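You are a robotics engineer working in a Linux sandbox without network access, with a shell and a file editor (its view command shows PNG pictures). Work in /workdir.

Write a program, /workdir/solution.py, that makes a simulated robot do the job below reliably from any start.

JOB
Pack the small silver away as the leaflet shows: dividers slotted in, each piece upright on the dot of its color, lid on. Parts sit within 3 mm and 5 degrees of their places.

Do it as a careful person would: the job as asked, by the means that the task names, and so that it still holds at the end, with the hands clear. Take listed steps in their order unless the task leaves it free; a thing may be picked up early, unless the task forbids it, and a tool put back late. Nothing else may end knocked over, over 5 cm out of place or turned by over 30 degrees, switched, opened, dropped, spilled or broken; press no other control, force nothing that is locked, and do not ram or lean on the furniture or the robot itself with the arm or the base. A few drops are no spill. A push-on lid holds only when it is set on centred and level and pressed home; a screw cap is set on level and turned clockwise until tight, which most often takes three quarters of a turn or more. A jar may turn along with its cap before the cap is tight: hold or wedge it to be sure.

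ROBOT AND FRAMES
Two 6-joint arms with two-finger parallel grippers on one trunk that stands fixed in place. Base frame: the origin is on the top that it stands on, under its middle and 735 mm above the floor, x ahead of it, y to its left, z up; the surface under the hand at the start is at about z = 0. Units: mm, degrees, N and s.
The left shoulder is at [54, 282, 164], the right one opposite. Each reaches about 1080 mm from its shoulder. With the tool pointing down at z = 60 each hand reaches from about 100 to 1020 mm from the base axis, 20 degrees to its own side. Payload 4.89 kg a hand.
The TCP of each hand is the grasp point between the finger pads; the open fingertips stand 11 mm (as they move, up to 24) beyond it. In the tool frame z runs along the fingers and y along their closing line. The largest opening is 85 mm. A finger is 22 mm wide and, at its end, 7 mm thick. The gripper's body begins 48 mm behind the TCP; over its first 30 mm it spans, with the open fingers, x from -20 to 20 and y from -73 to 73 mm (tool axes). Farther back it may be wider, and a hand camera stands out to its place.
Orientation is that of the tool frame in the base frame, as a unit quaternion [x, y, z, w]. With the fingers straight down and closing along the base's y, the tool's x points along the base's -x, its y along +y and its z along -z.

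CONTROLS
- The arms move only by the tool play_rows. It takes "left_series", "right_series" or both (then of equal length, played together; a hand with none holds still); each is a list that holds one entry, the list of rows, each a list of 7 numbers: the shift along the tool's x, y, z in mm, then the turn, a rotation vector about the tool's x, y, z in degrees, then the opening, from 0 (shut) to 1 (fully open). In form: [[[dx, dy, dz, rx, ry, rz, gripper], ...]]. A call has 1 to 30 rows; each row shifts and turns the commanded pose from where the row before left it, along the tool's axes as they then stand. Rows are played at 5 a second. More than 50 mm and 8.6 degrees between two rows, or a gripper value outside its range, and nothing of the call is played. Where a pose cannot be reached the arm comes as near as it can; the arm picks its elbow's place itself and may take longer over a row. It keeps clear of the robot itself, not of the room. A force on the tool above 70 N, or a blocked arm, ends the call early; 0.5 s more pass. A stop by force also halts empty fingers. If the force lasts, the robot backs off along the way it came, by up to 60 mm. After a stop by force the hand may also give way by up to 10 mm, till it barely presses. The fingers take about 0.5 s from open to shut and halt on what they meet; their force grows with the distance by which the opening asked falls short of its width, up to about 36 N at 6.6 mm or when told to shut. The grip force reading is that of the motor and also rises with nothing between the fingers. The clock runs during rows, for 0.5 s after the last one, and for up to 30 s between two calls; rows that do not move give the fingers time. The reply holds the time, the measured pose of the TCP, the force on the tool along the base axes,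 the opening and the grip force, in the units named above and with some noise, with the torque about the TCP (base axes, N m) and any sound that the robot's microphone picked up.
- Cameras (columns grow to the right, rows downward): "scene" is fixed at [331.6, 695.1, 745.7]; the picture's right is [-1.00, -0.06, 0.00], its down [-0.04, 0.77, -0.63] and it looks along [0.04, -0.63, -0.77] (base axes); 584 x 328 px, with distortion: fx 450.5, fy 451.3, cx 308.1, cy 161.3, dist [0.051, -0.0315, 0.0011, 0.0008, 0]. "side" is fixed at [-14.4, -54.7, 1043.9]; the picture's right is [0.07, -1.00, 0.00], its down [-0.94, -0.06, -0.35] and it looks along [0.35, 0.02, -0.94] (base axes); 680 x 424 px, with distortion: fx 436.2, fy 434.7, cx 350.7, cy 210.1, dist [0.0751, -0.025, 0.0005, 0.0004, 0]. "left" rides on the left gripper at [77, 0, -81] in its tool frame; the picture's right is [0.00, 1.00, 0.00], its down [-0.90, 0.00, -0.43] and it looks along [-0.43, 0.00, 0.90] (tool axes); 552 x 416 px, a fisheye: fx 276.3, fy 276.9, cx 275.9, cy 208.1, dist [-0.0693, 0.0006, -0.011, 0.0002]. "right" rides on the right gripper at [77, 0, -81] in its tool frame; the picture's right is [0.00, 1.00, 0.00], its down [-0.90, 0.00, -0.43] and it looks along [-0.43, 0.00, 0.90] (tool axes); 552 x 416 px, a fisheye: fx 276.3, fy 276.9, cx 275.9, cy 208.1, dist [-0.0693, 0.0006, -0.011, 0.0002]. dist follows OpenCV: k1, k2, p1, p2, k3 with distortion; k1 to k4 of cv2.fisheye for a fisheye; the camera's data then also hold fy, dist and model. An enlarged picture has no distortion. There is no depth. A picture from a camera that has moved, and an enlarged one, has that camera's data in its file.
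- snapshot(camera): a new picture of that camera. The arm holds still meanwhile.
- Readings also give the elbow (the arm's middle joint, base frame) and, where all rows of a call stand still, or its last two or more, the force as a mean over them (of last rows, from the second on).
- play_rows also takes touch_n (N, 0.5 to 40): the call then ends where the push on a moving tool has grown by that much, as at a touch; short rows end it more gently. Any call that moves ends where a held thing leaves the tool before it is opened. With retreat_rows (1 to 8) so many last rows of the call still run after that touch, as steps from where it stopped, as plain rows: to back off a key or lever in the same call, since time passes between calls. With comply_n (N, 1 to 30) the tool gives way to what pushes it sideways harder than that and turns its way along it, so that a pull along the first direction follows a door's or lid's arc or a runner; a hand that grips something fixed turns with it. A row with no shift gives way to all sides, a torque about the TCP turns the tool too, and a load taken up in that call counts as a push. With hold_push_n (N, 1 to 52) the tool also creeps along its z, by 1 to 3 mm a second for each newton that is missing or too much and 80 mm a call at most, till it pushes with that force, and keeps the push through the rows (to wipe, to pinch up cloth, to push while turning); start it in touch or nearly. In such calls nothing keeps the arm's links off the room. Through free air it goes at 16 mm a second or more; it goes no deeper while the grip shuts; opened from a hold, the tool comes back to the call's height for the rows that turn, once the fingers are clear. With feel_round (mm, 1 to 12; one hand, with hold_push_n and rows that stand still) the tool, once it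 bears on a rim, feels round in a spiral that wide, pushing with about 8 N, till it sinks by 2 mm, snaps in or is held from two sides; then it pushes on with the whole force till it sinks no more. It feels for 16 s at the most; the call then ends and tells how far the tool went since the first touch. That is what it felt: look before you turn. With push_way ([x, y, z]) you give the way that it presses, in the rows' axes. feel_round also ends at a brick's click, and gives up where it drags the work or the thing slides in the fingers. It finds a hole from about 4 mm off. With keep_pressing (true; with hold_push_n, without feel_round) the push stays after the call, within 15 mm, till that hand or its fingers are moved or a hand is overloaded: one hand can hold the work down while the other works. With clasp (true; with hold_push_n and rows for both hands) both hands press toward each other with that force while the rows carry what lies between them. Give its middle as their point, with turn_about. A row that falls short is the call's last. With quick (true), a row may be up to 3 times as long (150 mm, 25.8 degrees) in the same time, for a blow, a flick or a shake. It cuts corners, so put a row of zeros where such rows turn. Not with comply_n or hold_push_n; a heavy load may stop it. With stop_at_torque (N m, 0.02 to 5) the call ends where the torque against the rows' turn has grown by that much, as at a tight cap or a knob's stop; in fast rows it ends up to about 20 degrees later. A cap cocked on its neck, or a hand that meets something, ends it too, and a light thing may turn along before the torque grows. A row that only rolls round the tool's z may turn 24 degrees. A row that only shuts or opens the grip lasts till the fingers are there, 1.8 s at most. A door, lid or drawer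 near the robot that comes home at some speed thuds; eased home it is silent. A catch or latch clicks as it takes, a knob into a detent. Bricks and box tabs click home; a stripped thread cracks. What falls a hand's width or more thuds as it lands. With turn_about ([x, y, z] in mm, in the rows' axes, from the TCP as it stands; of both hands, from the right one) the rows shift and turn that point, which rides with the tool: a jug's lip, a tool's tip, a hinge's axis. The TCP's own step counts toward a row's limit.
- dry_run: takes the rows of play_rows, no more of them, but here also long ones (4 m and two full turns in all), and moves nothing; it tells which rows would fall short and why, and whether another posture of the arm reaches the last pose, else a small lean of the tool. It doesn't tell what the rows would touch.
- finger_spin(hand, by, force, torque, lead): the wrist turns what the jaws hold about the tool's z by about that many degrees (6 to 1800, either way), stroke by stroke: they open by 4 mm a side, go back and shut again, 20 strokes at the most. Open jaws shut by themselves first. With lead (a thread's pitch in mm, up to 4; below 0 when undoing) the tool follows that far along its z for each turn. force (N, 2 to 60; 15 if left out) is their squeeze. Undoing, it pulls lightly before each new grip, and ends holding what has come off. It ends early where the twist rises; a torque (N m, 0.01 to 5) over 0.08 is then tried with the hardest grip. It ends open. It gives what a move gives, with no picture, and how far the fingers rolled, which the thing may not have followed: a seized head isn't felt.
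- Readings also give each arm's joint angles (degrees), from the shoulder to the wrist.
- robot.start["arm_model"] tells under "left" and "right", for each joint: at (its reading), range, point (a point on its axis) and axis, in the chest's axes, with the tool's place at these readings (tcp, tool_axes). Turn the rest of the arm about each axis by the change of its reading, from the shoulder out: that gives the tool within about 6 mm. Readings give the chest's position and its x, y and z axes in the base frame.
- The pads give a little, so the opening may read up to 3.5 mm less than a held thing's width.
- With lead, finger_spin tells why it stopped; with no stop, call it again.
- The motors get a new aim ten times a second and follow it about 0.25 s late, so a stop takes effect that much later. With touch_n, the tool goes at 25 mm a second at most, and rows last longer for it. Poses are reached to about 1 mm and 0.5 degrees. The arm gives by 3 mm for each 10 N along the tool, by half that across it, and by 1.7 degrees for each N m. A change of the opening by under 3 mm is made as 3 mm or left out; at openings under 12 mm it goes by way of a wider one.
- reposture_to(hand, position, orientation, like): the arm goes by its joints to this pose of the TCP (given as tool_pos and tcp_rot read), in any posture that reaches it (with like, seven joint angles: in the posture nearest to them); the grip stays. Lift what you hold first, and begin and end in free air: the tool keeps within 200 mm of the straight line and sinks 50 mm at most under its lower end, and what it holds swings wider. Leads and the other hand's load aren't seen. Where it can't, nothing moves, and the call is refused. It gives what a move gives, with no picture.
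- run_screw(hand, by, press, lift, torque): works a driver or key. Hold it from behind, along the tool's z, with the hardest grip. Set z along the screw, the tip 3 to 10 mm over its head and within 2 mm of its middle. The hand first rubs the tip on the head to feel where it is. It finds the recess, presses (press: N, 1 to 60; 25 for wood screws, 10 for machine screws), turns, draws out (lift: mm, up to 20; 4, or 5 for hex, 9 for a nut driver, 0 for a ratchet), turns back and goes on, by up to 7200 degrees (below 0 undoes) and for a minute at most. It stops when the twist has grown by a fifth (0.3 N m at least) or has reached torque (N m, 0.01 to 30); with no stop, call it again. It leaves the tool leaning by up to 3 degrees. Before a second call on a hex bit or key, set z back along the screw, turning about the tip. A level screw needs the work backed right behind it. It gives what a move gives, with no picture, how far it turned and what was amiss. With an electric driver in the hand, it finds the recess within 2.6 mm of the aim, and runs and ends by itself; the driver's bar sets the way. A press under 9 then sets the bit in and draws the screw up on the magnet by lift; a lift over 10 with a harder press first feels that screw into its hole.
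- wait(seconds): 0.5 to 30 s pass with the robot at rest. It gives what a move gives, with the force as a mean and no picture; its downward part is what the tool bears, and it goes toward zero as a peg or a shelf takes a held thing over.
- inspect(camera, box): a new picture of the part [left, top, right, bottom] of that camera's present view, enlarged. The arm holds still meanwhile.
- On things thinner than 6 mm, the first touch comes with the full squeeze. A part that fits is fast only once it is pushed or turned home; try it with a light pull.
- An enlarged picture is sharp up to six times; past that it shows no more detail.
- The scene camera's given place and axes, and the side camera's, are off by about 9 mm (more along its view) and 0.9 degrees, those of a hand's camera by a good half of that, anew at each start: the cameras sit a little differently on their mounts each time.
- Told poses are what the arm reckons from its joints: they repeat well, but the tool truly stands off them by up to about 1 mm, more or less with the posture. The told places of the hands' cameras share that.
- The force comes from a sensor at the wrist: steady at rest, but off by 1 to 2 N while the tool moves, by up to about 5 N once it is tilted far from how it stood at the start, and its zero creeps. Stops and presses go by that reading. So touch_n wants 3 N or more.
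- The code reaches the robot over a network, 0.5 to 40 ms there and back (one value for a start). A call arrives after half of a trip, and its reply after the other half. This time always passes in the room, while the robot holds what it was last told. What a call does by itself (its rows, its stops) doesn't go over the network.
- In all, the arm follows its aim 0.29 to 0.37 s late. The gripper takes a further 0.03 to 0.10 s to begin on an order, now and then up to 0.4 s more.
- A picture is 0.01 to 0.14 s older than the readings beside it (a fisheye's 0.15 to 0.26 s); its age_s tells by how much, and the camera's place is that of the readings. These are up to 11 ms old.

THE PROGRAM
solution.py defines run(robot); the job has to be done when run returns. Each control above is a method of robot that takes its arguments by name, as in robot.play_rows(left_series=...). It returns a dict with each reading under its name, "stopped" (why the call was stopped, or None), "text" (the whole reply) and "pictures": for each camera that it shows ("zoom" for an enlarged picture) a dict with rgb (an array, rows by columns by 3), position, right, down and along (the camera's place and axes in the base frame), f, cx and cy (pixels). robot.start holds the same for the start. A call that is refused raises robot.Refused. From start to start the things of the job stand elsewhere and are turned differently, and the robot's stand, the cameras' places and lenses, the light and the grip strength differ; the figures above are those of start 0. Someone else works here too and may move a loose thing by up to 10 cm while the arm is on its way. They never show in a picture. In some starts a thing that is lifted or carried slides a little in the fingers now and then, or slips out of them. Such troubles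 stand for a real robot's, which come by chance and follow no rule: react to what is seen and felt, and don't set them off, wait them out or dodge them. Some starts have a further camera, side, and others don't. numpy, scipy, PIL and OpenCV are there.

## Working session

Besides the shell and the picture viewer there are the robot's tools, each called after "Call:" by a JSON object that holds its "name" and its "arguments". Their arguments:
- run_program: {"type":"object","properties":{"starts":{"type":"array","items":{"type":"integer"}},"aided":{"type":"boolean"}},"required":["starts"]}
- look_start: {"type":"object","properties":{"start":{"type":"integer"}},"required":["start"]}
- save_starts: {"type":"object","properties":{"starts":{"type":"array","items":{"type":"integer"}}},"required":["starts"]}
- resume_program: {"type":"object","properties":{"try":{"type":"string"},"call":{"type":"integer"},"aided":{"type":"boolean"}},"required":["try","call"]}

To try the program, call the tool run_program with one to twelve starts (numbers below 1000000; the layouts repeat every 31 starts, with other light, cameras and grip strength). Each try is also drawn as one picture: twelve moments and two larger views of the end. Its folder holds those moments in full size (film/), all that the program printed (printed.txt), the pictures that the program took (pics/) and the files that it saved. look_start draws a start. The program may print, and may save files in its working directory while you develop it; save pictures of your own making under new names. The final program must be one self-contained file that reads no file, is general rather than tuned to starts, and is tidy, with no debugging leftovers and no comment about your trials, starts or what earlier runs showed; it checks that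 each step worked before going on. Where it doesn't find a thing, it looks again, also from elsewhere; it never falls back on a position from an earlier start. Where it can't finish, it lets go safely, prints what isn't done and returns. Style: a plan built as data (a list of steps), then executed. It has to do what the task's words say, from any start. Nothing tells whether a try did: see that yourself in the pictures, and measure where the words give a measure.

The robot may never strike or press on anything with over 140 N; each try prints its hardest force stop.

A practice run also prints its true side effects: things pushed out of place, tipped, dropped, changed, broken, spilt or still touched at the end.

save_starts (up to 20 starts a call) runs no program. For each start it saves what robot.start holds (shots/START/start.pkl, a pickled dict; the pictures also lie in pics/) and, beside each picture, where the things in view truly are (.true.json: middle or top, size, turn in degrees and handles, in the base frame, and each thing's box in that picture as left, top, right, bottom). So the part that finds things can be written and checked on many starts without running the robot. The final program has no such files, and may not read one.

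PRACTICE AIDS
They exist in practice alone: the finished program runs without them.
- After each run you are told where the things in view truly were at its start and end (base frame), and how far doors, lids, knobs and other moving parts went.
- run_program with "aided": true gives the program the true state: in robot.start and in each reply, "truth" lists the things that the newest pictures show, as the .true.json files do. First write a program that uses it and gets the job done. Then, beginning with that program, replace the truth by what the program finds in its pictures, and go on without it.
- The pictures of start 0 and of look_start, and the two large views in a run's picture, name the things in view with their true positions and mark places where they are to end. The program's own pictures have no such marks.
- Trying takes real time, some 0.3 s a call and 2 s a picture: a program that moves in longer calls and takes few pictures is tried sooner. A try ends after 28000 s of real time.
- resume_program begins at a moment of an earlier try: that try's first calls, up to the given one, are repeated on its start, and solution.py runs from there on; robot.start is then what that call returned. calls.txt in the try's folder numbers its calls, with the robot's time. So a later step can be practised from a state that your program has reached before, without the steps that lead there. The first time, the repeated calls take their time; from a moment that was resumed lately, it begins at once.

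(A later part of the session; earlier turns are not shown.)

```bash
cd /workdir && cat src/25_shape.py src/30_cam.py src/40_rig.py
```

```text
# ---------------------------------------------------------------- shapes and clearances

FULL_OPENING = 85.0
NO_LOAD = np.zeros((0, 4))
PARKED = np.array([-160.0, -12.0, 112.0, 100.0, 90.0, 0.0])


def fingertip(opening):
    """How far the fingertips stand beyond the TCP."""
    return 24.3 - 57.15 * (0.996 - np.sqrt(1 - (opening / 114.3 - 0.087) ** 2))


def beads(a, b, radius, gap=1.0):
    """Balls (x, y, z, radius) in a row from a to b."""
    count = int(np.ceil(np.linalg.norm(np.subtract(b, a)) / (gap * radius))) + 1
    return np.c_[np.linspace(a, b, count), np.full(count, radius)]


def hand_balls(opening):
    """The gripper with its camera as balls in the tool frame."""
    tip, pad = fingertip(opening), opening / 2
    knee = 69 + 4 * opening / FULL_OPENING
    balls = [beads((0, 0, -120), (0, 0, -220), 40, 0.7), beads((0, -18, -78), (0, 18, -78), 25),
             beads((0, -12, -60), (0, 12, -60), 15), beads((45, 0, -122), (70, 0, -108), 9, 1.5),
             [(81, 0, -98, 20)]]
    for side in (-1, 1):
        balls += [beads((-43, 8 * side, -88), (-43, 8 * side, -112), 14, 1.7)]
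        for x in (-8, 0, 8):
            balls += [beads((x, side * (pad + 3.5), tip - 3.2), (x, side * (pad + 3.5), tip - 34), 3.7, 2.1)]
        for x in (-5, 5):
            heel = (1.3 * x, side * (pad + 25), tip - 50)
            balls += [beads((x, side * (pad + 8), tip - 11), (x, side * (pad + 8), tip - 36), 5.5, 1.6),
                      beads((1.3 * x, side * (pad + 6), tip - 45), heel, 8, 1.4),
                      beads(heel, (1.6 * x, side * (knee - 8), -76), 9, 1.6)]
    return np.concatenate(balls)


def arm_rods(hand, joints):
    """The arm's links as rods (ends, ends, radius), from the foot to the wrist."""
    shoulder, elbow, wrist, knuckle, aside, tool = skeleton(hand, joints)
    bend = wrist + WRIST_ASIDE * aside
    return [(shoulder - 100 * UP, shoulder + 15 * UP, 62), (shoulder + 38 * aside, shoulder + 158 * aside, 60),
            (shoulder + 138 * aside, elbow + 138 * aside, 50), (elbow + 27 * aside, elbow + 147 * aside, 57),
            (elbow + 7 * aside, wrist + 7 * aside, 40), (wrist - 13 * aside, wrist + 127 * aside, 41),
            (bend + 0.1 * (bend - knuckle), knuckle, 41),
            (knuckle - 25 * tool[:, :3, 2], knuckle + 40 * tool[:, :3, 2], 41)]


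def rod_balls(rods, count):
    share = np.linspace(0, 1, count)[None, :, None]
    centres = np.concatenate([a[:, None] + share * (b - a)[:, None] for a, b, _ in rods], 1)
    return centres, np.repeat([radius for _, _, radius in rods], count)


@dataclass
class Rod:
    a: np.ndarray
    b: np.ndarray
    radius: float

    def distance(self, points):
        along = np.subtract(self.b, self.a)
        offset = points - self.a
        share = np.clip((offset * along).sum(-1) / ((along * along).sum(-1) + 1e-9), 0, 1)
        return np.linalg.norm(offset - share[..., None] * along, axis=-1) - self.radius


@dataclass
class Block:
    pose: np.ndarray
    size: tuple

    def distance(self, points):
        beyond = np.abs(apply(inverse(self.pose), points)) - np.divide(self.size, 2)
        return np.linalg.norm(np.maximum(beyond, 0), axis=-1) + np.minimum(beyond.max(-1), 0)


@dataclass
class Drum:
    pose: np.ndarray
    radius: float
    height: float

    def distance(self, points):
        local = apply(inverse(self.pose), points)
        out = np.hypot(local[..., 0], local[..., 1]) - self.radius
        over = np.abs(local[..., 2] - self.height / 2) - self.height / 2
        return np.hypot(np.maximum(out, 0), np.maximum(over, 0)) + np.minimum(np.maximum(out, over), 0)


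TRUNK = [Drum(pose_of(), 51, 66), Block(pose_of((-18, 0, 84)), (190, 50, 38)),
         Rod(np.array([0.0, 0.0, 100.0]), np.array([-240.0, 0.0, 1000.0]), 19)]
TRUNK += [Drum(pose_of(ARM_FOOT[hand]), 76, 40) for hand in HANDS]
TRUNK_BALLS = np.concatenate([beads((-90, 0, 84), (55, 0, 84), 30), [(0, 0, 30, 52)], beads(TRUNK[2].a, TRUNK[2].b, 21)]
                             + [[(*ARM_FOOT[hand], 76)] for hand in HANDS])


def placed(pose, balls):
    return np.c_[apply(pose, balls[:, :3]), balls[:, 3]]


def other_than(hand):
    return HANDS[1 - HANDS.index(hand)]


def balls_at(poses, balls):
    return np.einsum("nij,kj->nki", poses[:, :3, :3], balls[:, :3]) + poses[:, None, :3, 3]


def gap_to(solids, centres, radii):
    """For each row of balls, the least gap to any of the solids."""
    gap = np.full(len(centres), 999.0)
    for solid in solids:
        gap = np.minimum(gap, (solid.distance(centres) - radii).min(1, initial=999))
    return gap


def own_gap(hand, joints, other_joints, load=NO_LOAD):
    """Room left beyond what is needed between this arm, with the load's balls at its tool, and the rest of the robot."""
    rods = arm_rods(hand, joints)
    own = [Rod(a[:, None], b[:, None], radius) for a, b, radius in rods]
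    other = [Rod(a[0], b[0], radius) for a, b, radius in arm_rods(other_than(hand), other_joints)]
    grip, held = ((balls_at(tool_poses(hand, joints), balls), balls[:, 3]) for balls in (HAND_HULL, load))
    wrist, links = rod_balls(rods[5:], 4), rod_balls(rods[2:5], 9)
    return np.min([gap_to(other + own[:3] + own[4:5], *grip) - 22, gap_to(TRUNK[2:3], *grip) - 10,
                   gap_to(other + own[:5], *held) - 10,
                   gap_to(other + own[:2] + TRUNK[2:3], *wrist) - 16, gap_to(other + TRUNK[2:3], *links) - 20], 0)


HAND_HULL = np.concatenate(
    [beads((0, 0, -120), (0, 0, -220), 41), [(81, 0, -98, 20), (-43, 0, -92, 18), (0, 0, -75, 30)]]
    + [beads((0, 47 * side, 4), (0, 51 * side, -25), 11) for side in (-1, 1)]
    + [beads((0, 62 * side, -40), (0, 58 * side, -76), 16) for side in (-1, 1)])


# ---------------------------------------------------------------- cameras

NOMINAL_MOUNT = pose_of((77, 0, -81), rot_y(-25.5) @ rot_z(90))


@dataclass
class Lens:
    focal: np.ndarray
    centre: np.ndarray
    fisheye: np.ndarray = None

    @staticmethod
    def of(picture):
        return Lens(np.array([picture["f"], picture.get("fy", picture["f"])]),
                    np.array([picture["cx"], picture["cy"]]),
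                    picture["dist"] if picture.get("model") == "fisheye" else None)

    def bent(self, angle):
        return angle * np.polyval([*self.fisheye[::-1], 1], angle ** 2)

    def pixels(self, local):
        """Pixels of points given in the camera's axes; what it can't see lands far outside."""
        if self.fisheye is None:
            flat = local[..., :2] / np.maximum(local[..., 2:], 1e-3)
        else:
            off = np.hypot(local[..., :1], local[..., 1:2]) + 1e-9
            angle = np.arctan2(off, local[..., 2:])
            flat = local[..., :2] / off * np.where(angle < 1.08, self.bent(angle), 9)
        return np.clip(self.centre + self.focal * flat, -9000, 9000)

    def rays(self, pixels):
        flat = (np.asarray(pixels, float) - self.centre) / self.focal
        if self.fisheye is None:
            return unit(np.concatenate([flat, np.ones_like(flat[..., :1])], -1))
        off = np.linalg.norm(flat, axis=-1, keepdims=True) + 1e-9
        angles = np.linspace(0, 1.25, 500)
        angle = np.interp(off, self.bent(angles), angles)
        return np.concatenate([flat / off * np.sin(angle), np.cos(angle)], -1)


def sample(image, pixels):
    """The image's values at an array of pixels with at least two axes before the last."""
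    grid = np.asarray(pixels, np.float32)
    flat = grid.reshape(len(grid), -1, 2)
    values = cv2.remap(image, flat[..., 0], flat[..., 1], cv2.INTER_LINEAR, borderMode=cv2.BORDER_CONSTANT)
    return values.reshape(grid.shape[:-1] + image.shape[2:])


class View:
    """A picture from a hand's camera with the camera's pose. `in_the_way` holds the robot's parts as balls."""

    def __init__(self, picture, hand, tool, correction, balance, in_the_way):
        self.hand, self.lens = hand, Lens.of(picture)
        self.rgb = (picture["rgb"] * balance).astype(np.float32)
        axes = Rotation.from_matrix(np.array([picture["right"], picture["down"], picture["along"]]).T).as_matrix()
        self.tool = pose_of(tool[:3, 3], axes @ NOMINAL_MOUNT[:3, :3].T)
        self.correct(correction)
        self.open_view = self.free_pixels(in_the_way)

    def correct(self, correction):
        self.correction = correction
        self.pose = nudged(self.tool @ NOMINAL_MOUNT, correction)
        self.eye, self.to_camera = self.pose[:3, 3], inverse(self.pose)

    def free_pixels(self, balls):
        """1 where neither the robot itself nor the lens's rim is in the way."""
        height, width = self.rgb.shape[:2]
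        columns, rows = np.meshgrid(np.arange(1.5, width, 4), np.arange(1.5, height, 4))
        rays = self.lens.rays(np.dstack([columns, rows]))
        centres = apply(self.to_camera, balls[:, :3])
        ranges = np.linalg.norm(centres, axis=1)
        far = ranges > balls[:, 3] + 25
        limit = np.sqrt(1 - ((balls[far, 3] + 2.5) / ranges[far]) ** 2)
        free = (rays @ unit(centres[far]).T < limit).all(-1) & (rays[..., 2] > 0.49)
        free = cv2.resize(free.astype(np.float32), (width, height), interpolation=cv2.INTER_LINEAR)
        free[[0, -1]] = free[:, [0, -1]] = 0
        return free

    def pixels(self, points):
        return self.lens.pixels(apply(self.to_camera, points))

    def rays(self, pixels):
        return self.lens.rays(pixels) @ self.pose[:3, :3].T

    def on_level(self, pixels, z):
        rays = self.rays(pixels)
        return self.eye + rays * (z - self.eye[2]) / np.minimum(rays[..., 2:], -1e-3)

    def scale(self, point):
        """Pixels for each mm at this point."""
        return self.lens.focal[0] / np.linalg.norm(point - self.eye)

    def sees(self, points):
        return sample(self.open_view, self.pixels(points)[None])[0] > 0.99

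    def colours(self, points):
        return sample(self.rgb, self.pixels(points)[None])[0]


@dataclass
class Chart:
    """A level grid of places on which pictures are laid out as seen from straight above."""
    low: tuple
    high: tuple
    step: float

    def places(self, z):
        x, y = np.meshgrid(*[np.arange(a, b, self.step) for a, b in zip(self.low, self.high)])
        return np.dstack([x, y, np.full_like(x, z, dtype=float)])

    def place(self, column, row, z):
        return np.array([self.low[0] + column * self.step, self.low[1] + row * self.step, z])

    def lay_out(self, view, z, image=None):
        pixels = view.pixels(self.places(z))
        return sample(view.rgb if image is None else image, pixels), sample(view.open_view, pixels) > 0.99


# ---------------------------------------------------------------- fitting outlines to pictures

@dataclass
class Edges:
    """Points on a thing's edges, a direction along each edge, and a direction across it.

    The picture's colour, weighed by `tint`, falls in the direction `out`; without a tint any change counts."""
    points: np.ndarray
    along: np.ndarray
    out: np.ndarray
    tint: np.ndarray

    @staticmethod
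    def of(points, along, out, tint=(0, 0, 0)):
        return Edges(*[np.broadcast_to(np.asarray(v, float), np.shape(points)) for v in (points, along, out, tint)])

    @staticmethod
    def join(parts):
        return Edges(*[np.concatenate(column) for column in zip(*[vars(part).values() for part in parts])])

    def only(self, keep):
        return Edges(*[column[keep] for column in vars(self).values()])


BRIGHT = np.ones(3) / 3


def circle_edges(centre, radius, tint, count=36):
    angles = np.arange(count) * 2 * np.pi / count
    out = np.c_[np.cos(angles), np.sin(angles), np.zeros(count)]
    return Edges.of(np.add(centre, radius * out), np.cross(UP, out), out, tint)


def line_edges(a, b, out, tint=(0, 0, 0), spacing=4.0):
    count = max(2, int(np.linalg.norm(np.subtract(b, a)) / spacing))
    return Edges.of(np.linspace(a, b, 2 * count + 1)[1::2], unit(np.subtract(b, a)), out, tint)


@dataclass
class Sighting:
    """Where a view shows edge points of a thing: a pixel and a normal for each."""
    view: View
    edges: Edges
    pixels: np.ndarray
    normals: np.ndarray
    scale: np.ndarray
    sought: int

    def misses(self, pose):
        """How far the points lie off the edges that were seen, in mm, with the thing at this pose."""
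        return ((self.view.pixels(apply(pose, self.edges.points)) - self.pixels) * self.normals).sum(1) / self.scale


def seek_edges(view, pose, edges, reach, least=0.07):
    """Looks up to `reach` mm to either side of each edge point for the edge in the picture."""
    points = apply(pose, edges.points)
    pixels = view.pixels(points)
    along = unit(view.pixels(points + edges.along @ pose[:3, :3].T) - pixels)
    normals = along[:, ::-1] * (1, -1)
    normals *= np.sign(((view.pixels(points + edges.out @ pose[:3, :3].T) - pixels) * normals).sum(1))[:, None]
    scale = view.lens.focal[0] / np.linalg.norm(points - view.eye, axis=1)
    span = int(np.ceil(reach * np.median(scale))) + 4
    steps = np.arange(-span, span + 1.0)
    across = pixels[:, None] + steps[:, None] * normals[:, None]
    shown = (sample(view.open_view, across[:, [span - 3, span, span + 3]]) > 0.99).all(1)
    width = np.clip(0.5 * np.median(scale), 1, 3)
    strip = np.mean([sample(view.rgb, across + k * width * along[:, None]) for k in (-1, -0.5, 0, 0.5, 1)], 0)
    fall = -3 * ndimage.gaussian_filter1d(strip, 1.1, axis=1, order=1, mode="nearest")
    tinted = np.abs(edges.tint).sum(1, keepdims=True) > 0
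    score = np.where(tinted, np.einsum("nsc,nc->ns", fall, edges.tint), np.linalg.norm(fall, axis=2) / 1.7)
    score = score / (strip.mean((1, 2))[:, None] + 15) * (sample(view.open_view, across) > 0.99)
    best = 1 + (score * (1 - 0.5 * (steps / span) ** 2))[:, 1:-1].argmax(1)
    before, peak, after = (score[np.arange(len(best)), best + k] for k in (-1, 0, 1))
    offset = steps[best] + np.clip((after - before) / (2 * (2 * peak - before - after) + 1e-9), -0.5, 0.5)
    keep = shown & (peak > least) & (peak >= np.maximum(before, after)) & (np.abs(offset) < span - 2)
    found = pixels + offset[:, None] * normals
    return Sighting(view, edges.only(keep), found[keep], normals[keep], scale[keep], int(shown.sum()))


def fit_pose(views, pose, edges_for, slack, reaches, axes=None):
    """Moves the pose till the thing's edges meet those in the views; also gives the share of edges that do.

    `slack` tells how freely the pose may go along and about the axes (its own if left out), 0 for not at all."""
    slack = np.asarray(slack, float)
    free = slack > 0
    step = np.zeros(6)
    frame = pose if axes is None else pose_of(pose[:3, 3], axes)
    offset = inverse(frame) @ pose
    for reach in reaches:
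        now = nudged(frame, step) @ offset
        sightings = [seek_edges(view, now, edges_for(view, now), reach) for view in views]

        def misses(values):
            step[free] = values
            trial = nudged(frame, step) @ offset
            return np.concatenate([s.misses(trial) for s in sightings] + [0.3 * values / slack[free]])

        step[free] = least_squares(misses, step[free].copy(), loss="cauchy", f_scale=max(0.15, reach / 5),
                                   x_scale=slack[free], max_nfev=25).x
    now = nudged(frame, step) @ offset
    met = sum((np.abs(s.misses(now)) < np.maximum(0.45, 0.9 / s.scale)).sum() for s in sightings)
    return now, met / max(20, sum(s.sought for s in sightings))


# ---------------------------------------------------------------- driving the robot

POSTURE = (1, 1)
READY = np.array([0.0, -12.0, 104.0, 92.0, 90.0, 0.0])


def line(a, b, stride=30.0, swing=6.0):
    """Poses on the straight way from a (left out) to b."""
    distance, angle = apart(a, b)
    count = int(max(1, np.ceil(distance / stride), np.ceil(angle / swing)))
    return [between(a, b, (k + 1) / count) for k in range(count)]


def joint_steps(hand, corners, stride, swing):
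    """Joint angles along straight legs between the corners, the first one included."""
    steps = [corners[:1]]
    for a, b in zip(corners, corners[1:]):
        probe = tool_poses(hand, np.linspace(a, b, 9))
        distance, angle = np.max([apart(p, q) for p, q in zip(probe, probe[1:])], 0) * 8
        count = int(np.ceil(max(distance / stride, angle / swing, np.abs(b - a).max() / swing, 1)))
        steps.append(np.linspace(a, b, count + 1)[1:])
    return np.concatenate(steps)


class Arm:
    """One arm: its readings, the pose it was last sent to, and its camera."""

    def __init__(self, robot, hand):
        self.robot, self.hand, self.reading = robot, hand, robot.start
        self.lens = Lens.of(robot.start["pictures"][hand])
        self.frame = np.array(robot.start["pictures"][hand]["rgb"].shape[1::-1])
        self.correction, self.balance, self.other = np.zeros(6), np.ones(3), None
        self.aim, self.jaw, self.settled, self.dropped = self.pose, 1.0, True, False
        self.outlook = View(robot.start["pictures"][hand], hand, self.pose, self.correction, self.balance,
                            placed(self.pose, hand_balls(FULL_OPENING))).open_view

    def read(self, name):
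        return np.array(self.reading[f"{self.hand}_{name}"], float)

    @property
    def pose(self):
        return pose_of(self.read("tool_pos"), Rotation.from_quat(self.read("tcp_rot")).as_matrix())

    @property
    def joints(self):
        return np.delete(self.read("joint angles"), 2)

    @property
    def opening(self):
        return float(self.read("opening"))

    @property
    def mount(self):
        return nudged(NOMINAL_MOUNT, self.correction)

    def series(self, poses):
        steps = [inverse(a) @ b for a, b in zip([self.aim, *poses], poses)]
        return {f"{self.hand}_series": [[[*s[:3, 3].tolist(), *turn_of(s[:3, :3]).tolist(), self.jaw] for s in steps]]}

    def can_follow(self, poses):
        """Asks the robot whether it would get through these poses."""
        poses = poses[::-1][::int(np.ceil(len(poses) / 30))][::-1]
        try:
            return "fall short" not in self.robot.dry_run(**self.series(poses))["text"]
        except self.robot.Refused:
            return False

    def play(self, poses, **options):
        """Goes through the poses. Gives True if a touch that was asked for ended the move."""
        self.settled = False
        for first in range(0, len(poses), 30):
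            part = poses[first:first + 30]
            self.reading = self.robot.play_rows(**self.series(part), **options)
            why = self.reading["stopped"]
            self.aim = self.pose if why or "hold_push_n" in options else part[-1]
            if why and "as was asked" in why:
                return True
            if why:
                self.dropped = "left the" in why or "slipped" in why
                raise Trouble(f"the {self.hand} arm was {why}")
        return False

    def slide(self, pose, stride=30.0, **options):
        return self.play(line(self.aim, pose, stride), **options)

    def settle(self):
        """Lets the arm come to rest in free air and takes its pose from the readings."""
        if not self.settled:
            self.reading = self.robot.wait(seconds=0.5)
            self.aim, self.settled = self.pose, True

    def go_exactly(self, pose):
        for attempt in range(3):
            self.settle()
            distance, angle = apart(self.aim, pose)
            if distance < 0.3 and angle < 0.15:
                return
            if distance > 6 and attempt > 0:
                raise Trouble(f"the {self.hand} arm does not get to its pose")
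            self.slide(pose)
        self.settle()

    def set_jaw(self, opening):
        """The opening for the moves to come."""
        self.jaw = float(np.clip(opening / FULL_OPENING, 0, 1))

    def grip(self, opening):
        self.set_jaw(opening)
        self.play([self.aim] * 2)
        return self.opening

    def view_of(self, picture, depth=np.inf):
        """The picture as a view, in which the robot's parts within this depth count as being in the way."""
        links = [beads(a[0], b[0], radius + 6) for arm in (self, self.other)
                 for a, b, radius in arm_rods(arm.hand, arm.joints)]
        parts = np.concatenate([placed(self.pose, hand_balls(self.opening)), TRUNK_BALLS, *links])
        near = np.linalg.norm(parts[:, :3] - (self.pose @ self.mount)[:3, 3], axis=1) - parts[:, 3] < depth
        return View(picture, self.hand, self.pose, self.correction, self.balance, parts[near])

    def snapshot(self):
        self.settle()
        return self.view_of(self.robot.snapshot(camera=self.hand)["pictures"][self.hand])

    def close_up(self, points):
        """An enlarged picture that takes in these points as far as the camera sees them."""
        self.settle()
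        local = apply(inverse(self.pose @ self.mount), points)
        offsets = np.clip(self.lens.pixels(local), 0, self.frame) - self.lens.centre
        low, high = offsets.min(0) - 2, offsets.max(0) + 2
        shrink = min(1, 0.92 * self.lens.focal[0] / np.linalg.norm(np.maximum(np.abs(low), np.abs(high))))
        low, high = (np.clip(self.lens.centre + shrink * corner, 0, self.frame) for corner in (low, high))
        if (high - low).min() < 12:
            return self.snapshot()
        picture = self.robot.inspect(camera=self.hand, box=[int(v) for v in (*low, *high)])["pictures"]["zoom"]
        return self.view_of(picture, np.linalg.norm(local, axis=1).max())


def ball_points(centre, radius):
    """Points all round a ball."""
    ways = np.array([way for way in itertools.product((-1, 0, 1), repeat=3) if any(way)])
    return np.add(centre, radius * unit(ways))


def room_gap(hand, joints, balls, solids):
    """The least gap between the solids and the arm with these balls at its tool, for rows of joint angles."""
    links = rod_balls(arm_rods(hand, joints)[4:], 5)
    return np.minimum(gap_to(solids, balls_at(tool_poses(hand, joints), balls), balls[:, 3]),
                      gap_to(solids, *links) - 5)


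def find_way(hand, start, goal, other_joints, balls, load, solids, seed=0):
    """Corners of a way through free air, in joint angles: straight, or by way of one or two higher poses."""
    def gaps(joints):
        return np.c_[own_gap(hand, joints, other_joints, load), room_gap(hand, joints, np.r_[balls, load], solids)]

    needed = np.minimum(gaps(np.array([start, goal])).min(0) - 1, (0, 4))

    def is_free(a, b):
        return bool((gaps(joint_steps(hand, np.array([a, b]), 14, 5)) >= needed).all())

    if seed == 0 and is_free(start, goal):
        return np.array([start, goal])
    if min(start[0], goal[0]) < READY[0] - 100 and max(start[0], goal[0]) > READY[0]:
        legs = [find_way(hand, a, b, other_joints, balls, load, solids, seed) for a, b in ((start, READY), (READY, goal))]
        return None if any(leg is None for leg in legs) else np.r_[legs[0], legs[1][1:]]
    random = np.random.default_rng(seed)
    shares = random.uniform(-0.1, 1.1, (400, 1)) + random.normal(0, 0.15, (400, 6))
    poses = tool_poses(hand, start + np.clip(shares, -0.1, 1.1) * (goal - start))
    spread = np.linspace(0.15, 1, 400)[:, None]
    poses[:, :3, 3] += spread * (random.normal(0, 110, (400, 3)) * (1, 1, 0.5) + (40, 0, 130))
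    stops = solve_joints(hand, poses, POSTURE)
    stops = stops[~np.isnan(stops).any(1) & (np.abs(stops[:, 4] - 90) < 75)]
    stops = np.r_[stops[(gaps(stops) >= needed).all(1)][:80], [READY]]
    from_start, to_goal = [], []
    for stop in stops:
        early, late = is_free(start, stop), is_free(stop, goal)
        if early and late:
            return np.array([start, stop, goal])
        for a, b in [(stop, b) for b in to_goal[-4:] if early] + [(a, stop) for a in from_start[-4:] if late]:
            if is_free(a, b):
                return np.array([start, a, b, goal])
        from_start += [stop] * early
        to_goal += [stop] * late
    return None
```

```bash
cd /workdir && cat src/50_box.py src/55_models.py
```

```text
# ---------------------------------------------------------------- the box
# Its frame lies in the middle of its floor, with y along its length.

MAT_Z, FLOOR_Z, RIM_HEIGHT, BOX_INSIDE, DOT_RADIUS = 8.0, 20.0, 25.4, (116.0, 290.0), 20.0
FLOOR_COLOUR = np.array([200, 190, 165])
DOTS = np.array([(60.0 * i, 58.0 * j, 0.0) for j in range(-2, 3) for i in (-0.5, 0.5)])
DOT_EDGES = Edges.join([circle_edges(dot, DOT_RADIUS, -BRIGHT) for dot in DOTS])
TABLE = Chart((-110, -640), (640, 560), 2.0)


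def rectangle_edges(half_x, half_y, z, tint=(0, 0, 0), spacing=4.0):
    return Edges.join(
        [line_edges((s * half_x, 5 - half_y, z), (s * half_x, half_y - 5, z), (s, 0, 0), tint, spacing) for s in (-1, 1)]
        + [line_edges((5 - half_x, s * half_y, z), (half_x - 5, s * half_y, z), (0, s, 0), tint, spacing) for s in (-1, 1)])


RIM_EDGES = rectangle_edges(BOX_INSIDE[0] / 2, BOX_INSIDE[1] / 2, RIM_HEIGHT, -BRIGHT)


def stencil(chart, yaw, reach):
    """The x and y of a square patch of the chart in the frame of a thing turned by yaw."""
    ticks = np.arange(-int(reach / chart.step), int(reach / chart.step) + 1) * chart.step
    return np.moveaxis(np.dstack(np.meshgrid(ticks, ticks)) @ rot_z(yaw)[:2, :2], 2, 0)


def correlate(image, kernel):
    return cv2.filter2D(image.astype(np.float32), -1, kernel.astype(np.float32), borderType=cv2.BORDER_CONSTANT)


def spot_box(view):
    """The box's rough pose by the pattern of its dots, or None."""
    colours, shown = TABLE.lay_out(view, FLOOR_Z)
    pale = np.log(colours.min(2) + 10)
    pale = np.clip(pale - cv2.GaussianBlur(pale, (0, 0), 20 / TABLE.step), -0.25, 0.25) * shown
    best = (0.55, None)
    for yaw in range(-88, 92, 4):
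        x, y = stencil(TABLE, yaw, 150)
        inside = (np.abs(x) < 52) & (np.abs(y) < 139)
        floor = np.min([np.hypot(x - dot[0], y - dot[1]) for dot in DOTS], 0) > DOT_RADIUS
        kernel = (floor - floor[inside].mean()) * inside
        score = correlate(pale, kernel) / np.sqrt((correlate(pale ** 2, inside) + 10) * (kernel ** 2).sum())
        row, column = np.unravel_index(score.argmax(), score.shape)
        if score[row, column] > best[0]:
            best = (score[row, column], pose_of(TABLE.place(column, row, FLOOR_Z), rot_z(yaw)))
    return best[1]


def calibrate(views, box):
    """Finds how the camera truly sits on its hand, and the box's pose, from views of the dots."""
    sightings = []
    for view in views:
        seen, share = fit_pose([view], box, lambda *_: DOT_EDGES, (12, 12, 12, 1, 1, 2), (9, 9, 9, 5, 3, 1.5))
        if share > 0.5:
            sightings.append(seek_edges(view, seen, DOT_EDGES, 1.2))
    if len(sightings) < 4:
        raise Trouble("too few views show the dots")

    def box_at(values):
        return nudged(box, [*values[6:9], 0, 0, values[9]])

    def misses(values):
        for sighting in sightings:
            sighting.view.correct(values[:6].copy())
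        height = box_at(values)[2, 3] - FLOOR_Z
        return np.concatenate([0.1 * s.misses(box_at(values)) for s in sightings] + [values[:3] / 100, [0.3 * height]])

    fit = least_squares(misses, np.r_[views[0].correction, np.zeros(4)], loss="soft_l1", f_scale=0.1)
    if 10 * np.median(np.abs(fit.fun)) > 0.45:
        raise Trouble("the views of the dots do not agree")
    return fit.x[:6], box_at(fit.x)


def read_dots(view, box):
    """The floor's colour, and for each dot the kind of piece that belongs on it."""
    def colour(places):
        return np.median(view.colours(apply(box, places)), 0)

    floor = colour([(0, y, 0) for y in range(-120, 121, 8)])
    kinds = []
    for dot in DOTS:
        red, green, blue = colour(dot + circle_edges((0, 0, 0), 8, BRIGHT).points) / floor
        kinds.append("pepper pot" if red > 1.6 * green else "salt cellar" if blue > 1.6 * green else "cup")
    return floor, kinds


# ---------------------------------------------------------------- the things
# A thing's frame lies at its middle, with z up when it stands as it should.

GOLD, RED, BLUE, GREEN = np.array([(0.2, 0.4, -1), (0.7, -1, 0), (-0.5, -0.5, 1), (-1, 0.9, 0)])
PLAIN = np.zeros(3)


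def tinge(rgb, tint):
    return (rgb @ tint / (rgb.mean(-1) + 15)).astype(np.float32)


def paint(rgb, tint):
    """From 0 to 1, how surely these colours have the tint."""
    return np.clip((tinge(rgb, tint) - 0.08) / 0.2, 0, 1)


def thinned(edges, eye):
    """Leaves out the points that this eye sees close beside earlier ones."""
    rays = unit(eye - edges.points)
    crowded = cdist(rays, rays) * np.linalg.norm(eye - edges.points, axis=1) < 1.9
    keep = np.zeros(len(rays), bool)
    for k, near in enumerate(crowded):
        keep[k] = not (near & keep).any()
    return edges.only(keep)


@dataclass
class Grasp:
    """The tool's pose and the point between the pads in the thing's frame, and the thing's width there."""
    tool: np.ndarray
    contact: np.ndarray
    width: float
    risk: float

    @staticmethod
    def at(contact, depth, width, turn=LEVEL, risk=0.0):
        """A grasp that is turned like this from straight down, with the fingertips `depth` beyond the contact."""
        axes = turn @ DOWN
        return Grasp(pose_of(contact + (depth - fingertip(width)) * axes[:, 2], axes), contact, width, risk)


class Turned:
    """A round piece: a profile of (radius, height), a painted band, and rings where its look changes.

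    A ring is (radius, height, outward and upward part of the way in which the tint falls, tint)."""
    TIP_HEIGHT = 35
    symmetries = np.array([pose_of(axes=rot_z(yaw)) for yaw in range(0, 360, 15)])

    def __init__(self, profile, tint, band, rings, grip_height):
        profile = np.array(profile, float)
        self.tint, self.radius, self.height = tint, *profile.max(0)
        self.profile, self.band = profile - (0, self.height / 2), np.subtract(band, self.height / 2)
        self.rings = Edges.join([self.ring(*ring) for ring in rings])
        self.rests = (0, min(range(80, 100), key=lambda tilt: self.lowest(rot_y(tilt))), 180)
        stretches = [np.linspace(a, b, 2 + int(np.linalg.norm(b - a) / 2.5))
                     for a, b in zip(self.profile, self.profile[1:])]
        section = np.concatenate([np.c_[s, np.tile(unit(s[-1] - s[0])[::-1] * (1, -1), (len(s), 1))] for s in stretches])
        radius, z, outward, upward = (column[:, None, None] for column in section.T)
        around = np.array([heading(angle) for angle in range(0, 361, 8)])
        self.skin = np.concatenate([radius * around + z * UP, outward * around + upward * UP], 2)
        self.balls = np.concatenate([beads(*[(self.radius - 4) * way + s * (self.height / 2 - 4) * UP for s in (-1, 1)], 5, 3)
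                                     for way in around[::5]])
        self.grasps = []
        for slant in sorted(range(-150, 151, 15), key=abs):
            z = grip_height - self.height / 2 - (9 if abs(slant) > 125 else 0)
            depth = grip_height - self.TIP_HEIGHT if abs(slant) < 20 else 8 if abs(slant) < 125 else 6
            self.grasps.append(Grasp.at(z * UP, depth, 2 * self.radius_at(z), rot_y(slant), 1.0 * (abs(slant) > 125)))
        self.grasps += [Grasp.at(0 * UP, 8, self.height, rot_x(side), 1.5) for side in (-90, 90)]

    def ring(self, radius, z, outward, upward, tint):
        edges = circle_edges((0, 0, z - self.height / 2), radius, tint, 45)
        return Edges.of(edges.points, edges.along, unit(outward * edges.out + upward * UP), tint)

    def radius_at(self, z):
        return np.interp(z, self.profile[1:-1, 1], self.profile[1:-1, 0], left=0, right=0)

    def solids(self, pose):
        return [Drum(nudged(pose, (0, 0, -self.height / 2, 0, 0, 0)), self.radius, self.height)]

    def edges(self, eye):
        """The edges that show from this eye, which is given in the thing's frame."""
        facing = ((eye - self.skin[..., :3]) * self.skin[..., 3:]).sum(2)
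        found = []
        for skin, level in ((self.skin, facing), (self.skin.swapaxes(0, 1), facing.T)):
            crossed = level[1:] * level[:-1] < 0
            share = (level[:-1][crossed] / (level[:-1] - level[1:])[crossed])[:, None]
            found.append(skin[:-1][crossed] * (1 - share) + skin[1:][crossed] * share)
        points, normals = np.split(np.concatenate(found), 2, 1)
        painted = (points[:, 2:] >= self.band[0]) & (points[:, 2:] <= self.band[1])
        outline = Edges.of(points, unit(np.cross(normals, eye - points)), unit(normals), painted * self.tint)
        edges = Edges.join([self.rings, outline])
        sight = edges.points[:, None] + np.arange(1.0, 62, 1.5)[:, None] * unit(eye - edges.points)[:, None]
        clear = np.hypot(sight[..., 0], sight[..., 1]) > self.radius_at(sight[..., 2]) - 0.25
        return thinned(edges.only(clear.all(1)), eye)

    def lowest(self, axes):
        """How far the thing reaches below its middle when it is turned like this."""
        return np.max(self.profile[:, 0] * np.hypot(axes[2, 0], axes[2, 1]) - self.profile[:, 1] * axes[2, 2])


class Slab:
    """A flat-sided thing with its length along x."""
    symmetries = np.array([np.eye(4), pose_of(axes=rot_z(180))])

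    def __init__(self, size, tint, crease, grasps, notches=()):
        self.size, self.height, self.tint, self.grasps = np.array(size, float), size[2], tint, grasps
        self.radius, self.crease = np.linalg.norm(self.size) / 2, crease
        self.sides, balls, axes = [], [], np.eye(3)
        for (i, j), a, b in itertools.product(((2, 1), (2, 0), (0, 1)), (1, -1), (1, -1)):
            first, second, along = a * axes[i], b * axes[j], axes[3 - i - j]
            middle, length = (first + second) * self.size / 2, self.size @ along
            half = along * max(length / 2 - 2, 0.5)
            edges = line_edges(middle - half, middle + half, first + second, tint, max(2.5, length / 40))
            plain = [all(abs(x - notch) > 6 for notch in notches) for x in edges.points[:, 0]]
            self.sides.append((first, second, edges.only(np.array(plain))))
            balls.append(beads(middle - half, middle + half, 2, 10))
        self.balls = np.concatenate(balls)

    def solids(self, pose):
        return [Block(pose, self.size)]

    def edges(self, eye):
        creases, outline = [], []
        for first, second, edges in self.sides:
            sight = eye - edges.points.mean(0)
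            shown = [sight @ face > 0.17 * abs(sight @ (first + second - face)) for face in (first, second)]
            if shown[0] != shown[1]:
                outline.append(edges)
            elif shown[0] and first[2] > 0 and sight @ first > 0.8 * abs(sight @ second):
                creases.append(Edges.of(edges.points, edges.along, second - first, self.crease))
        return thinned(Edges.join(creases + outline), eye)

    def lowest(self, axes):
        return np.abs(axes[2]) @ self.size / 2


class Lid(Slab):
    KNOB_RADIUS, KNOB_HEIGHT = 12.0, 24.0
    symmetries = np.eye(4)[None]

    def __init__(self, size):
        self.knob = (size[2] / 2 + self.KNOB_HEIGHT) * UP
        grasps = [Grasp.at(self.knob - 5 * UP, 13, 2 * self.KNOB_RADIUS, rot_z(yaw)) for yaw in (90, -90)]
        super().__init__(size, RED, PLAIN, grasps)

    def solids(self, pose):
        return super().solids(pose) + [Drum(pose @ pose_of(self.height / 2 * UP), self.KNOB_RADIUS, self.KNOB_HEIGHT)]


class Divider(Slab):
    """A thin strip with notches half-way into its upper (side 1) or lower edge (side -1).

    The other places along it: where it is gripped, where its holder's blocks are, where it may be pinched when
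    it lies, and the mark, which is the first end or notch that the hand's camera sees beyond the fingers."""

    def __init__(self, length, notches, side, grip_place, block_place, pinch_places, mark):
        super().__init__((length, 3, 30), BRIGHT, BRIGHT, [self.face_grasp(grip_place)], notches)
        self.notches = np.array([(x + dx, 0, side * z) for x in notches for dx in (-0.6, 0.6) for z in (6, 9, 12)])
        self.block_place, self.pinch_places, self.mark = block_place, pinch_places, mark

    @staticmethod
    def face_grasp(place, yaw=0):
        return Grasp.at(np.array([place, 0, 5]), 9, 3, rot_z(yaw))

    def edge_grasps(self, pose):
        """Grasps from straight above across a lying divider, with the fingertips level with its lower edge."""
        lean = abs(pose[2, 2])
        return [Grasp.at(np.array([x, 0, 0]), lean * self.height / 2, self.height * np.sqrt(1 - lean ** 2),
                         pose[:3, :3].T @ rot_z(yaw_of(pose) + yaw)) for x in self.pinch_places for yaw in (0, 180)]

    def blocks(self, pose):
        """The holder of a divider that stands in this pose."""
        return [Block(pose @ pose_of((side * self.block_place, 0, -9)), (16, 16, 12)) for side in (-1, 1)]

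    def right_way_up(self, views, pose):
        """The pose of a lying divider, or the same turned about, whichever has the notches where the views show them."""
        def gaps(pose):
            return sum(np.abs(view.colours(apply(pose, self.notches)) - view.colours(apply(pose, self.notches + (9, 0, 0)))).sum()
                       for view in views)

        return max(pose, pose @ pose_of(axes=rot_y(180)), key=gaps)

    def has_slid(self, view, pose):
        """Whether a held divider's mark is out of its place, as seen along the top edge."""
        step = 0.25
        x, y = np.meshgrid(np.arange(-22, 10, step), np.arange(-2.75, 2.8, step))
        strip = np.log(sample(view.rgb, view.pixels(apply(pose, np.dstack([self.mark + x, y, 0 * x + self.height / 2])))) + 15)
        flanks = np.linalg.norm(np.gradient(strip[:, :40].mean(1), axis=0), axis=1)
        width = int(self.size[1] / step)
        middle = width // 2 + (flanks[:-width] * flanks[width:]).argmax()
        slope = ndimage.gaussian_filter1d(strip[middle - 2:middle + 3].mean(0), 1 / step, axis=0, order=1, mode="nearest")
        change = np.linalg.norm(slope, axis=1) / step
        change *= change == ndimage.maximum_filter1d(change, 9)
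        return change[x[0] < -3.5].max() > 0.055 or change[np.abs(x[0]) <= 3.5].max() < 0.02


MODELS = {
    "long divider": Divider(288, (-87, -29, 29, 87), 1, 0, 115, (-116, -58, -10, 10, 58, 116), 83),
    "short divider": Divider(114, (0,), -1, -18, 40, (-45, -30, -16, 16, 30, 45), 57),
    "cup": Turned([(0, 0), (18, 0), (18, 2.2), (8, 6), (3.6, 10), (5.2, 15.5), (3.4, 20.5), (5, 22.5), (11, 26),
                   (14.8, 30), (17, 35), (18.3, 42), (19, 50), (19, 56), (0, 56)], GOLD, (99, 99),
                  [(18, 56, 1, 0, GOLD), (19, 56, 1, 1, PLAIN), (18, 2.2, 1, 1, PLAIN)], 50),
    "pepper pot": Turned([(0, 0), (19, 0), (19, 3), (16.3, 6), (15, 41.5), (16, 42), (16, 45.5), (13.6, 51), (9, 54.4),
                          (4, 55.8), (0, 56)], RED, (6.5, 41),
                         [(16.3, 6, 0.3, -1, RED), (16, 42, -0.3, 1, RED), (19, 3, 1, 1, PLAIN)], 43),
    "salt cellar": Turned([(0, 0), (18, 0), (18, 2.5), (9, 8), (11, 12), (19, 17), (20, 19), (20, 26), (19.5, 26.2),
                           (19.5, 47), (0, 47)], BLUE, (26.1, 47.5),
                          [(17, 47, 1, 0, PLAIN), (20, 26, 0.3, -1, BLUE), (18, 2.5, 1, 1, PLAIN)], 40),
    "lid": Lid((306, 132, 64)),
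}
PIECES, DIVIDERS = ("cup", "pepper pot", "salt cellar"), ("long divider", "short divider")


def clear_sight(eye, points, solids):
    """Which points no solid hides from the eye; only the first stretch of each sight line is tested."""
    sight = points[:, None] + np.arange(3.0, 150, 2.5)[:, None] * unit(eye - points)[:, None]
    return gap_to(solids, sight, 0) > 0


def fit_model(model, views, pose, slack, reaches, solids=(), axes=None, tinted=True):
    near = [solid for solid in solids if solid.distance(pose[:3, 3]) < model.radius + 70]

    def edges_for(view, now):
        edges = model.edges(apply(inverse(now), view.eye))
        edges.tint = edges.tint * tinted
        return edges.only(clear_sight(view.eye, apply(now, edges.points), near))

    return fit_pose(views, pose, edges_for, slack, reaches, axes)


def painted_right(model, views, pose, solids):
    """False if the views show a piece's painted band and it has not its colour."""
    points, normals = np.split(model.skin.reshape(-1, 6), 2, 1)
    band = (points[:, 2] > model.band[0] + 1) & (points[:, 2] < model.band[1] - 1)
    points, normals, found = apply(pose, points[band]), normals[band] @ pose[:3, :3].T, []
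    for view in views if band.any() else ():
        shown = ((unit(view.eye - points) * normals).sum(1) > 0.25) & view.sees(points) & clear_sight(view.eye, points, solids)
        found += list(paint(view.colours(points), model.tint)[shown])
    return len(found) < 20 or np.mean(found) > 0.08


def brought_to_rest(model, views, pose, levels, solids):
    """A piece's pose, made exact if it stands or lies on one of these levels."""
    pose = levelled(pose)
    for tilt, level in itertools.product(model.rests, levels):
        axes = rot_z(yaw_of(pose @ pose_of(axes=rot_z(90))) - 90) @ rot_y(tilt)
        resting = pose_of((*pose[:2, 3], level + model.lowest(axes)), axes)
        if (np.array(apart(resting, pose)) < 4).all():
            slack = (4, 4, 0, 0, 0, 4 * (0 < tilt < 180))
            return fit_model(model, views, resting, slack, (1.5, 1, 0.8), solids, LEVEL)[0]
    return pose


def fit_held(model, view, pose, pads):
    """Fits a thing that may have turned about the pads' closing line or sunk; `pads` is the tool's frame at the contact."""
    def misgiving(fit):
        distance, angle = apart(fit[0], pose)
        return distance / 200 + angle / 150 - fit[1]

    near, steady = fit_model(model, [view], pose, (1, 1, 0, 0, 0, 0), (1.2, 0.8), axes=tipping(unit(view.eye - pose[:3, 3])))
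    steady *= apart(near, pose)[0] < 1.3
    if steady > 0.85:
        return pose, steady
    guesses = [shifted(pads @ pose_of(axes=rot_y(turn)) @ inverse(pads) @ pose, -sink * UP)
               for turn in (0, -7, 7, -15, 15, -24, 24) for sink in (0, 3, 6, 10)]
    slid, share = min([fit_model(model, [view], guess, (2, 0.3, 2, 0.5, 3, 0.5), (2, 1.2, 0.8), axes=pads[:3, :3])
                       for guess in guesses], key=misgiving)
    return (slid, share) if share > steady + 0.2 else (pose, steady)
```

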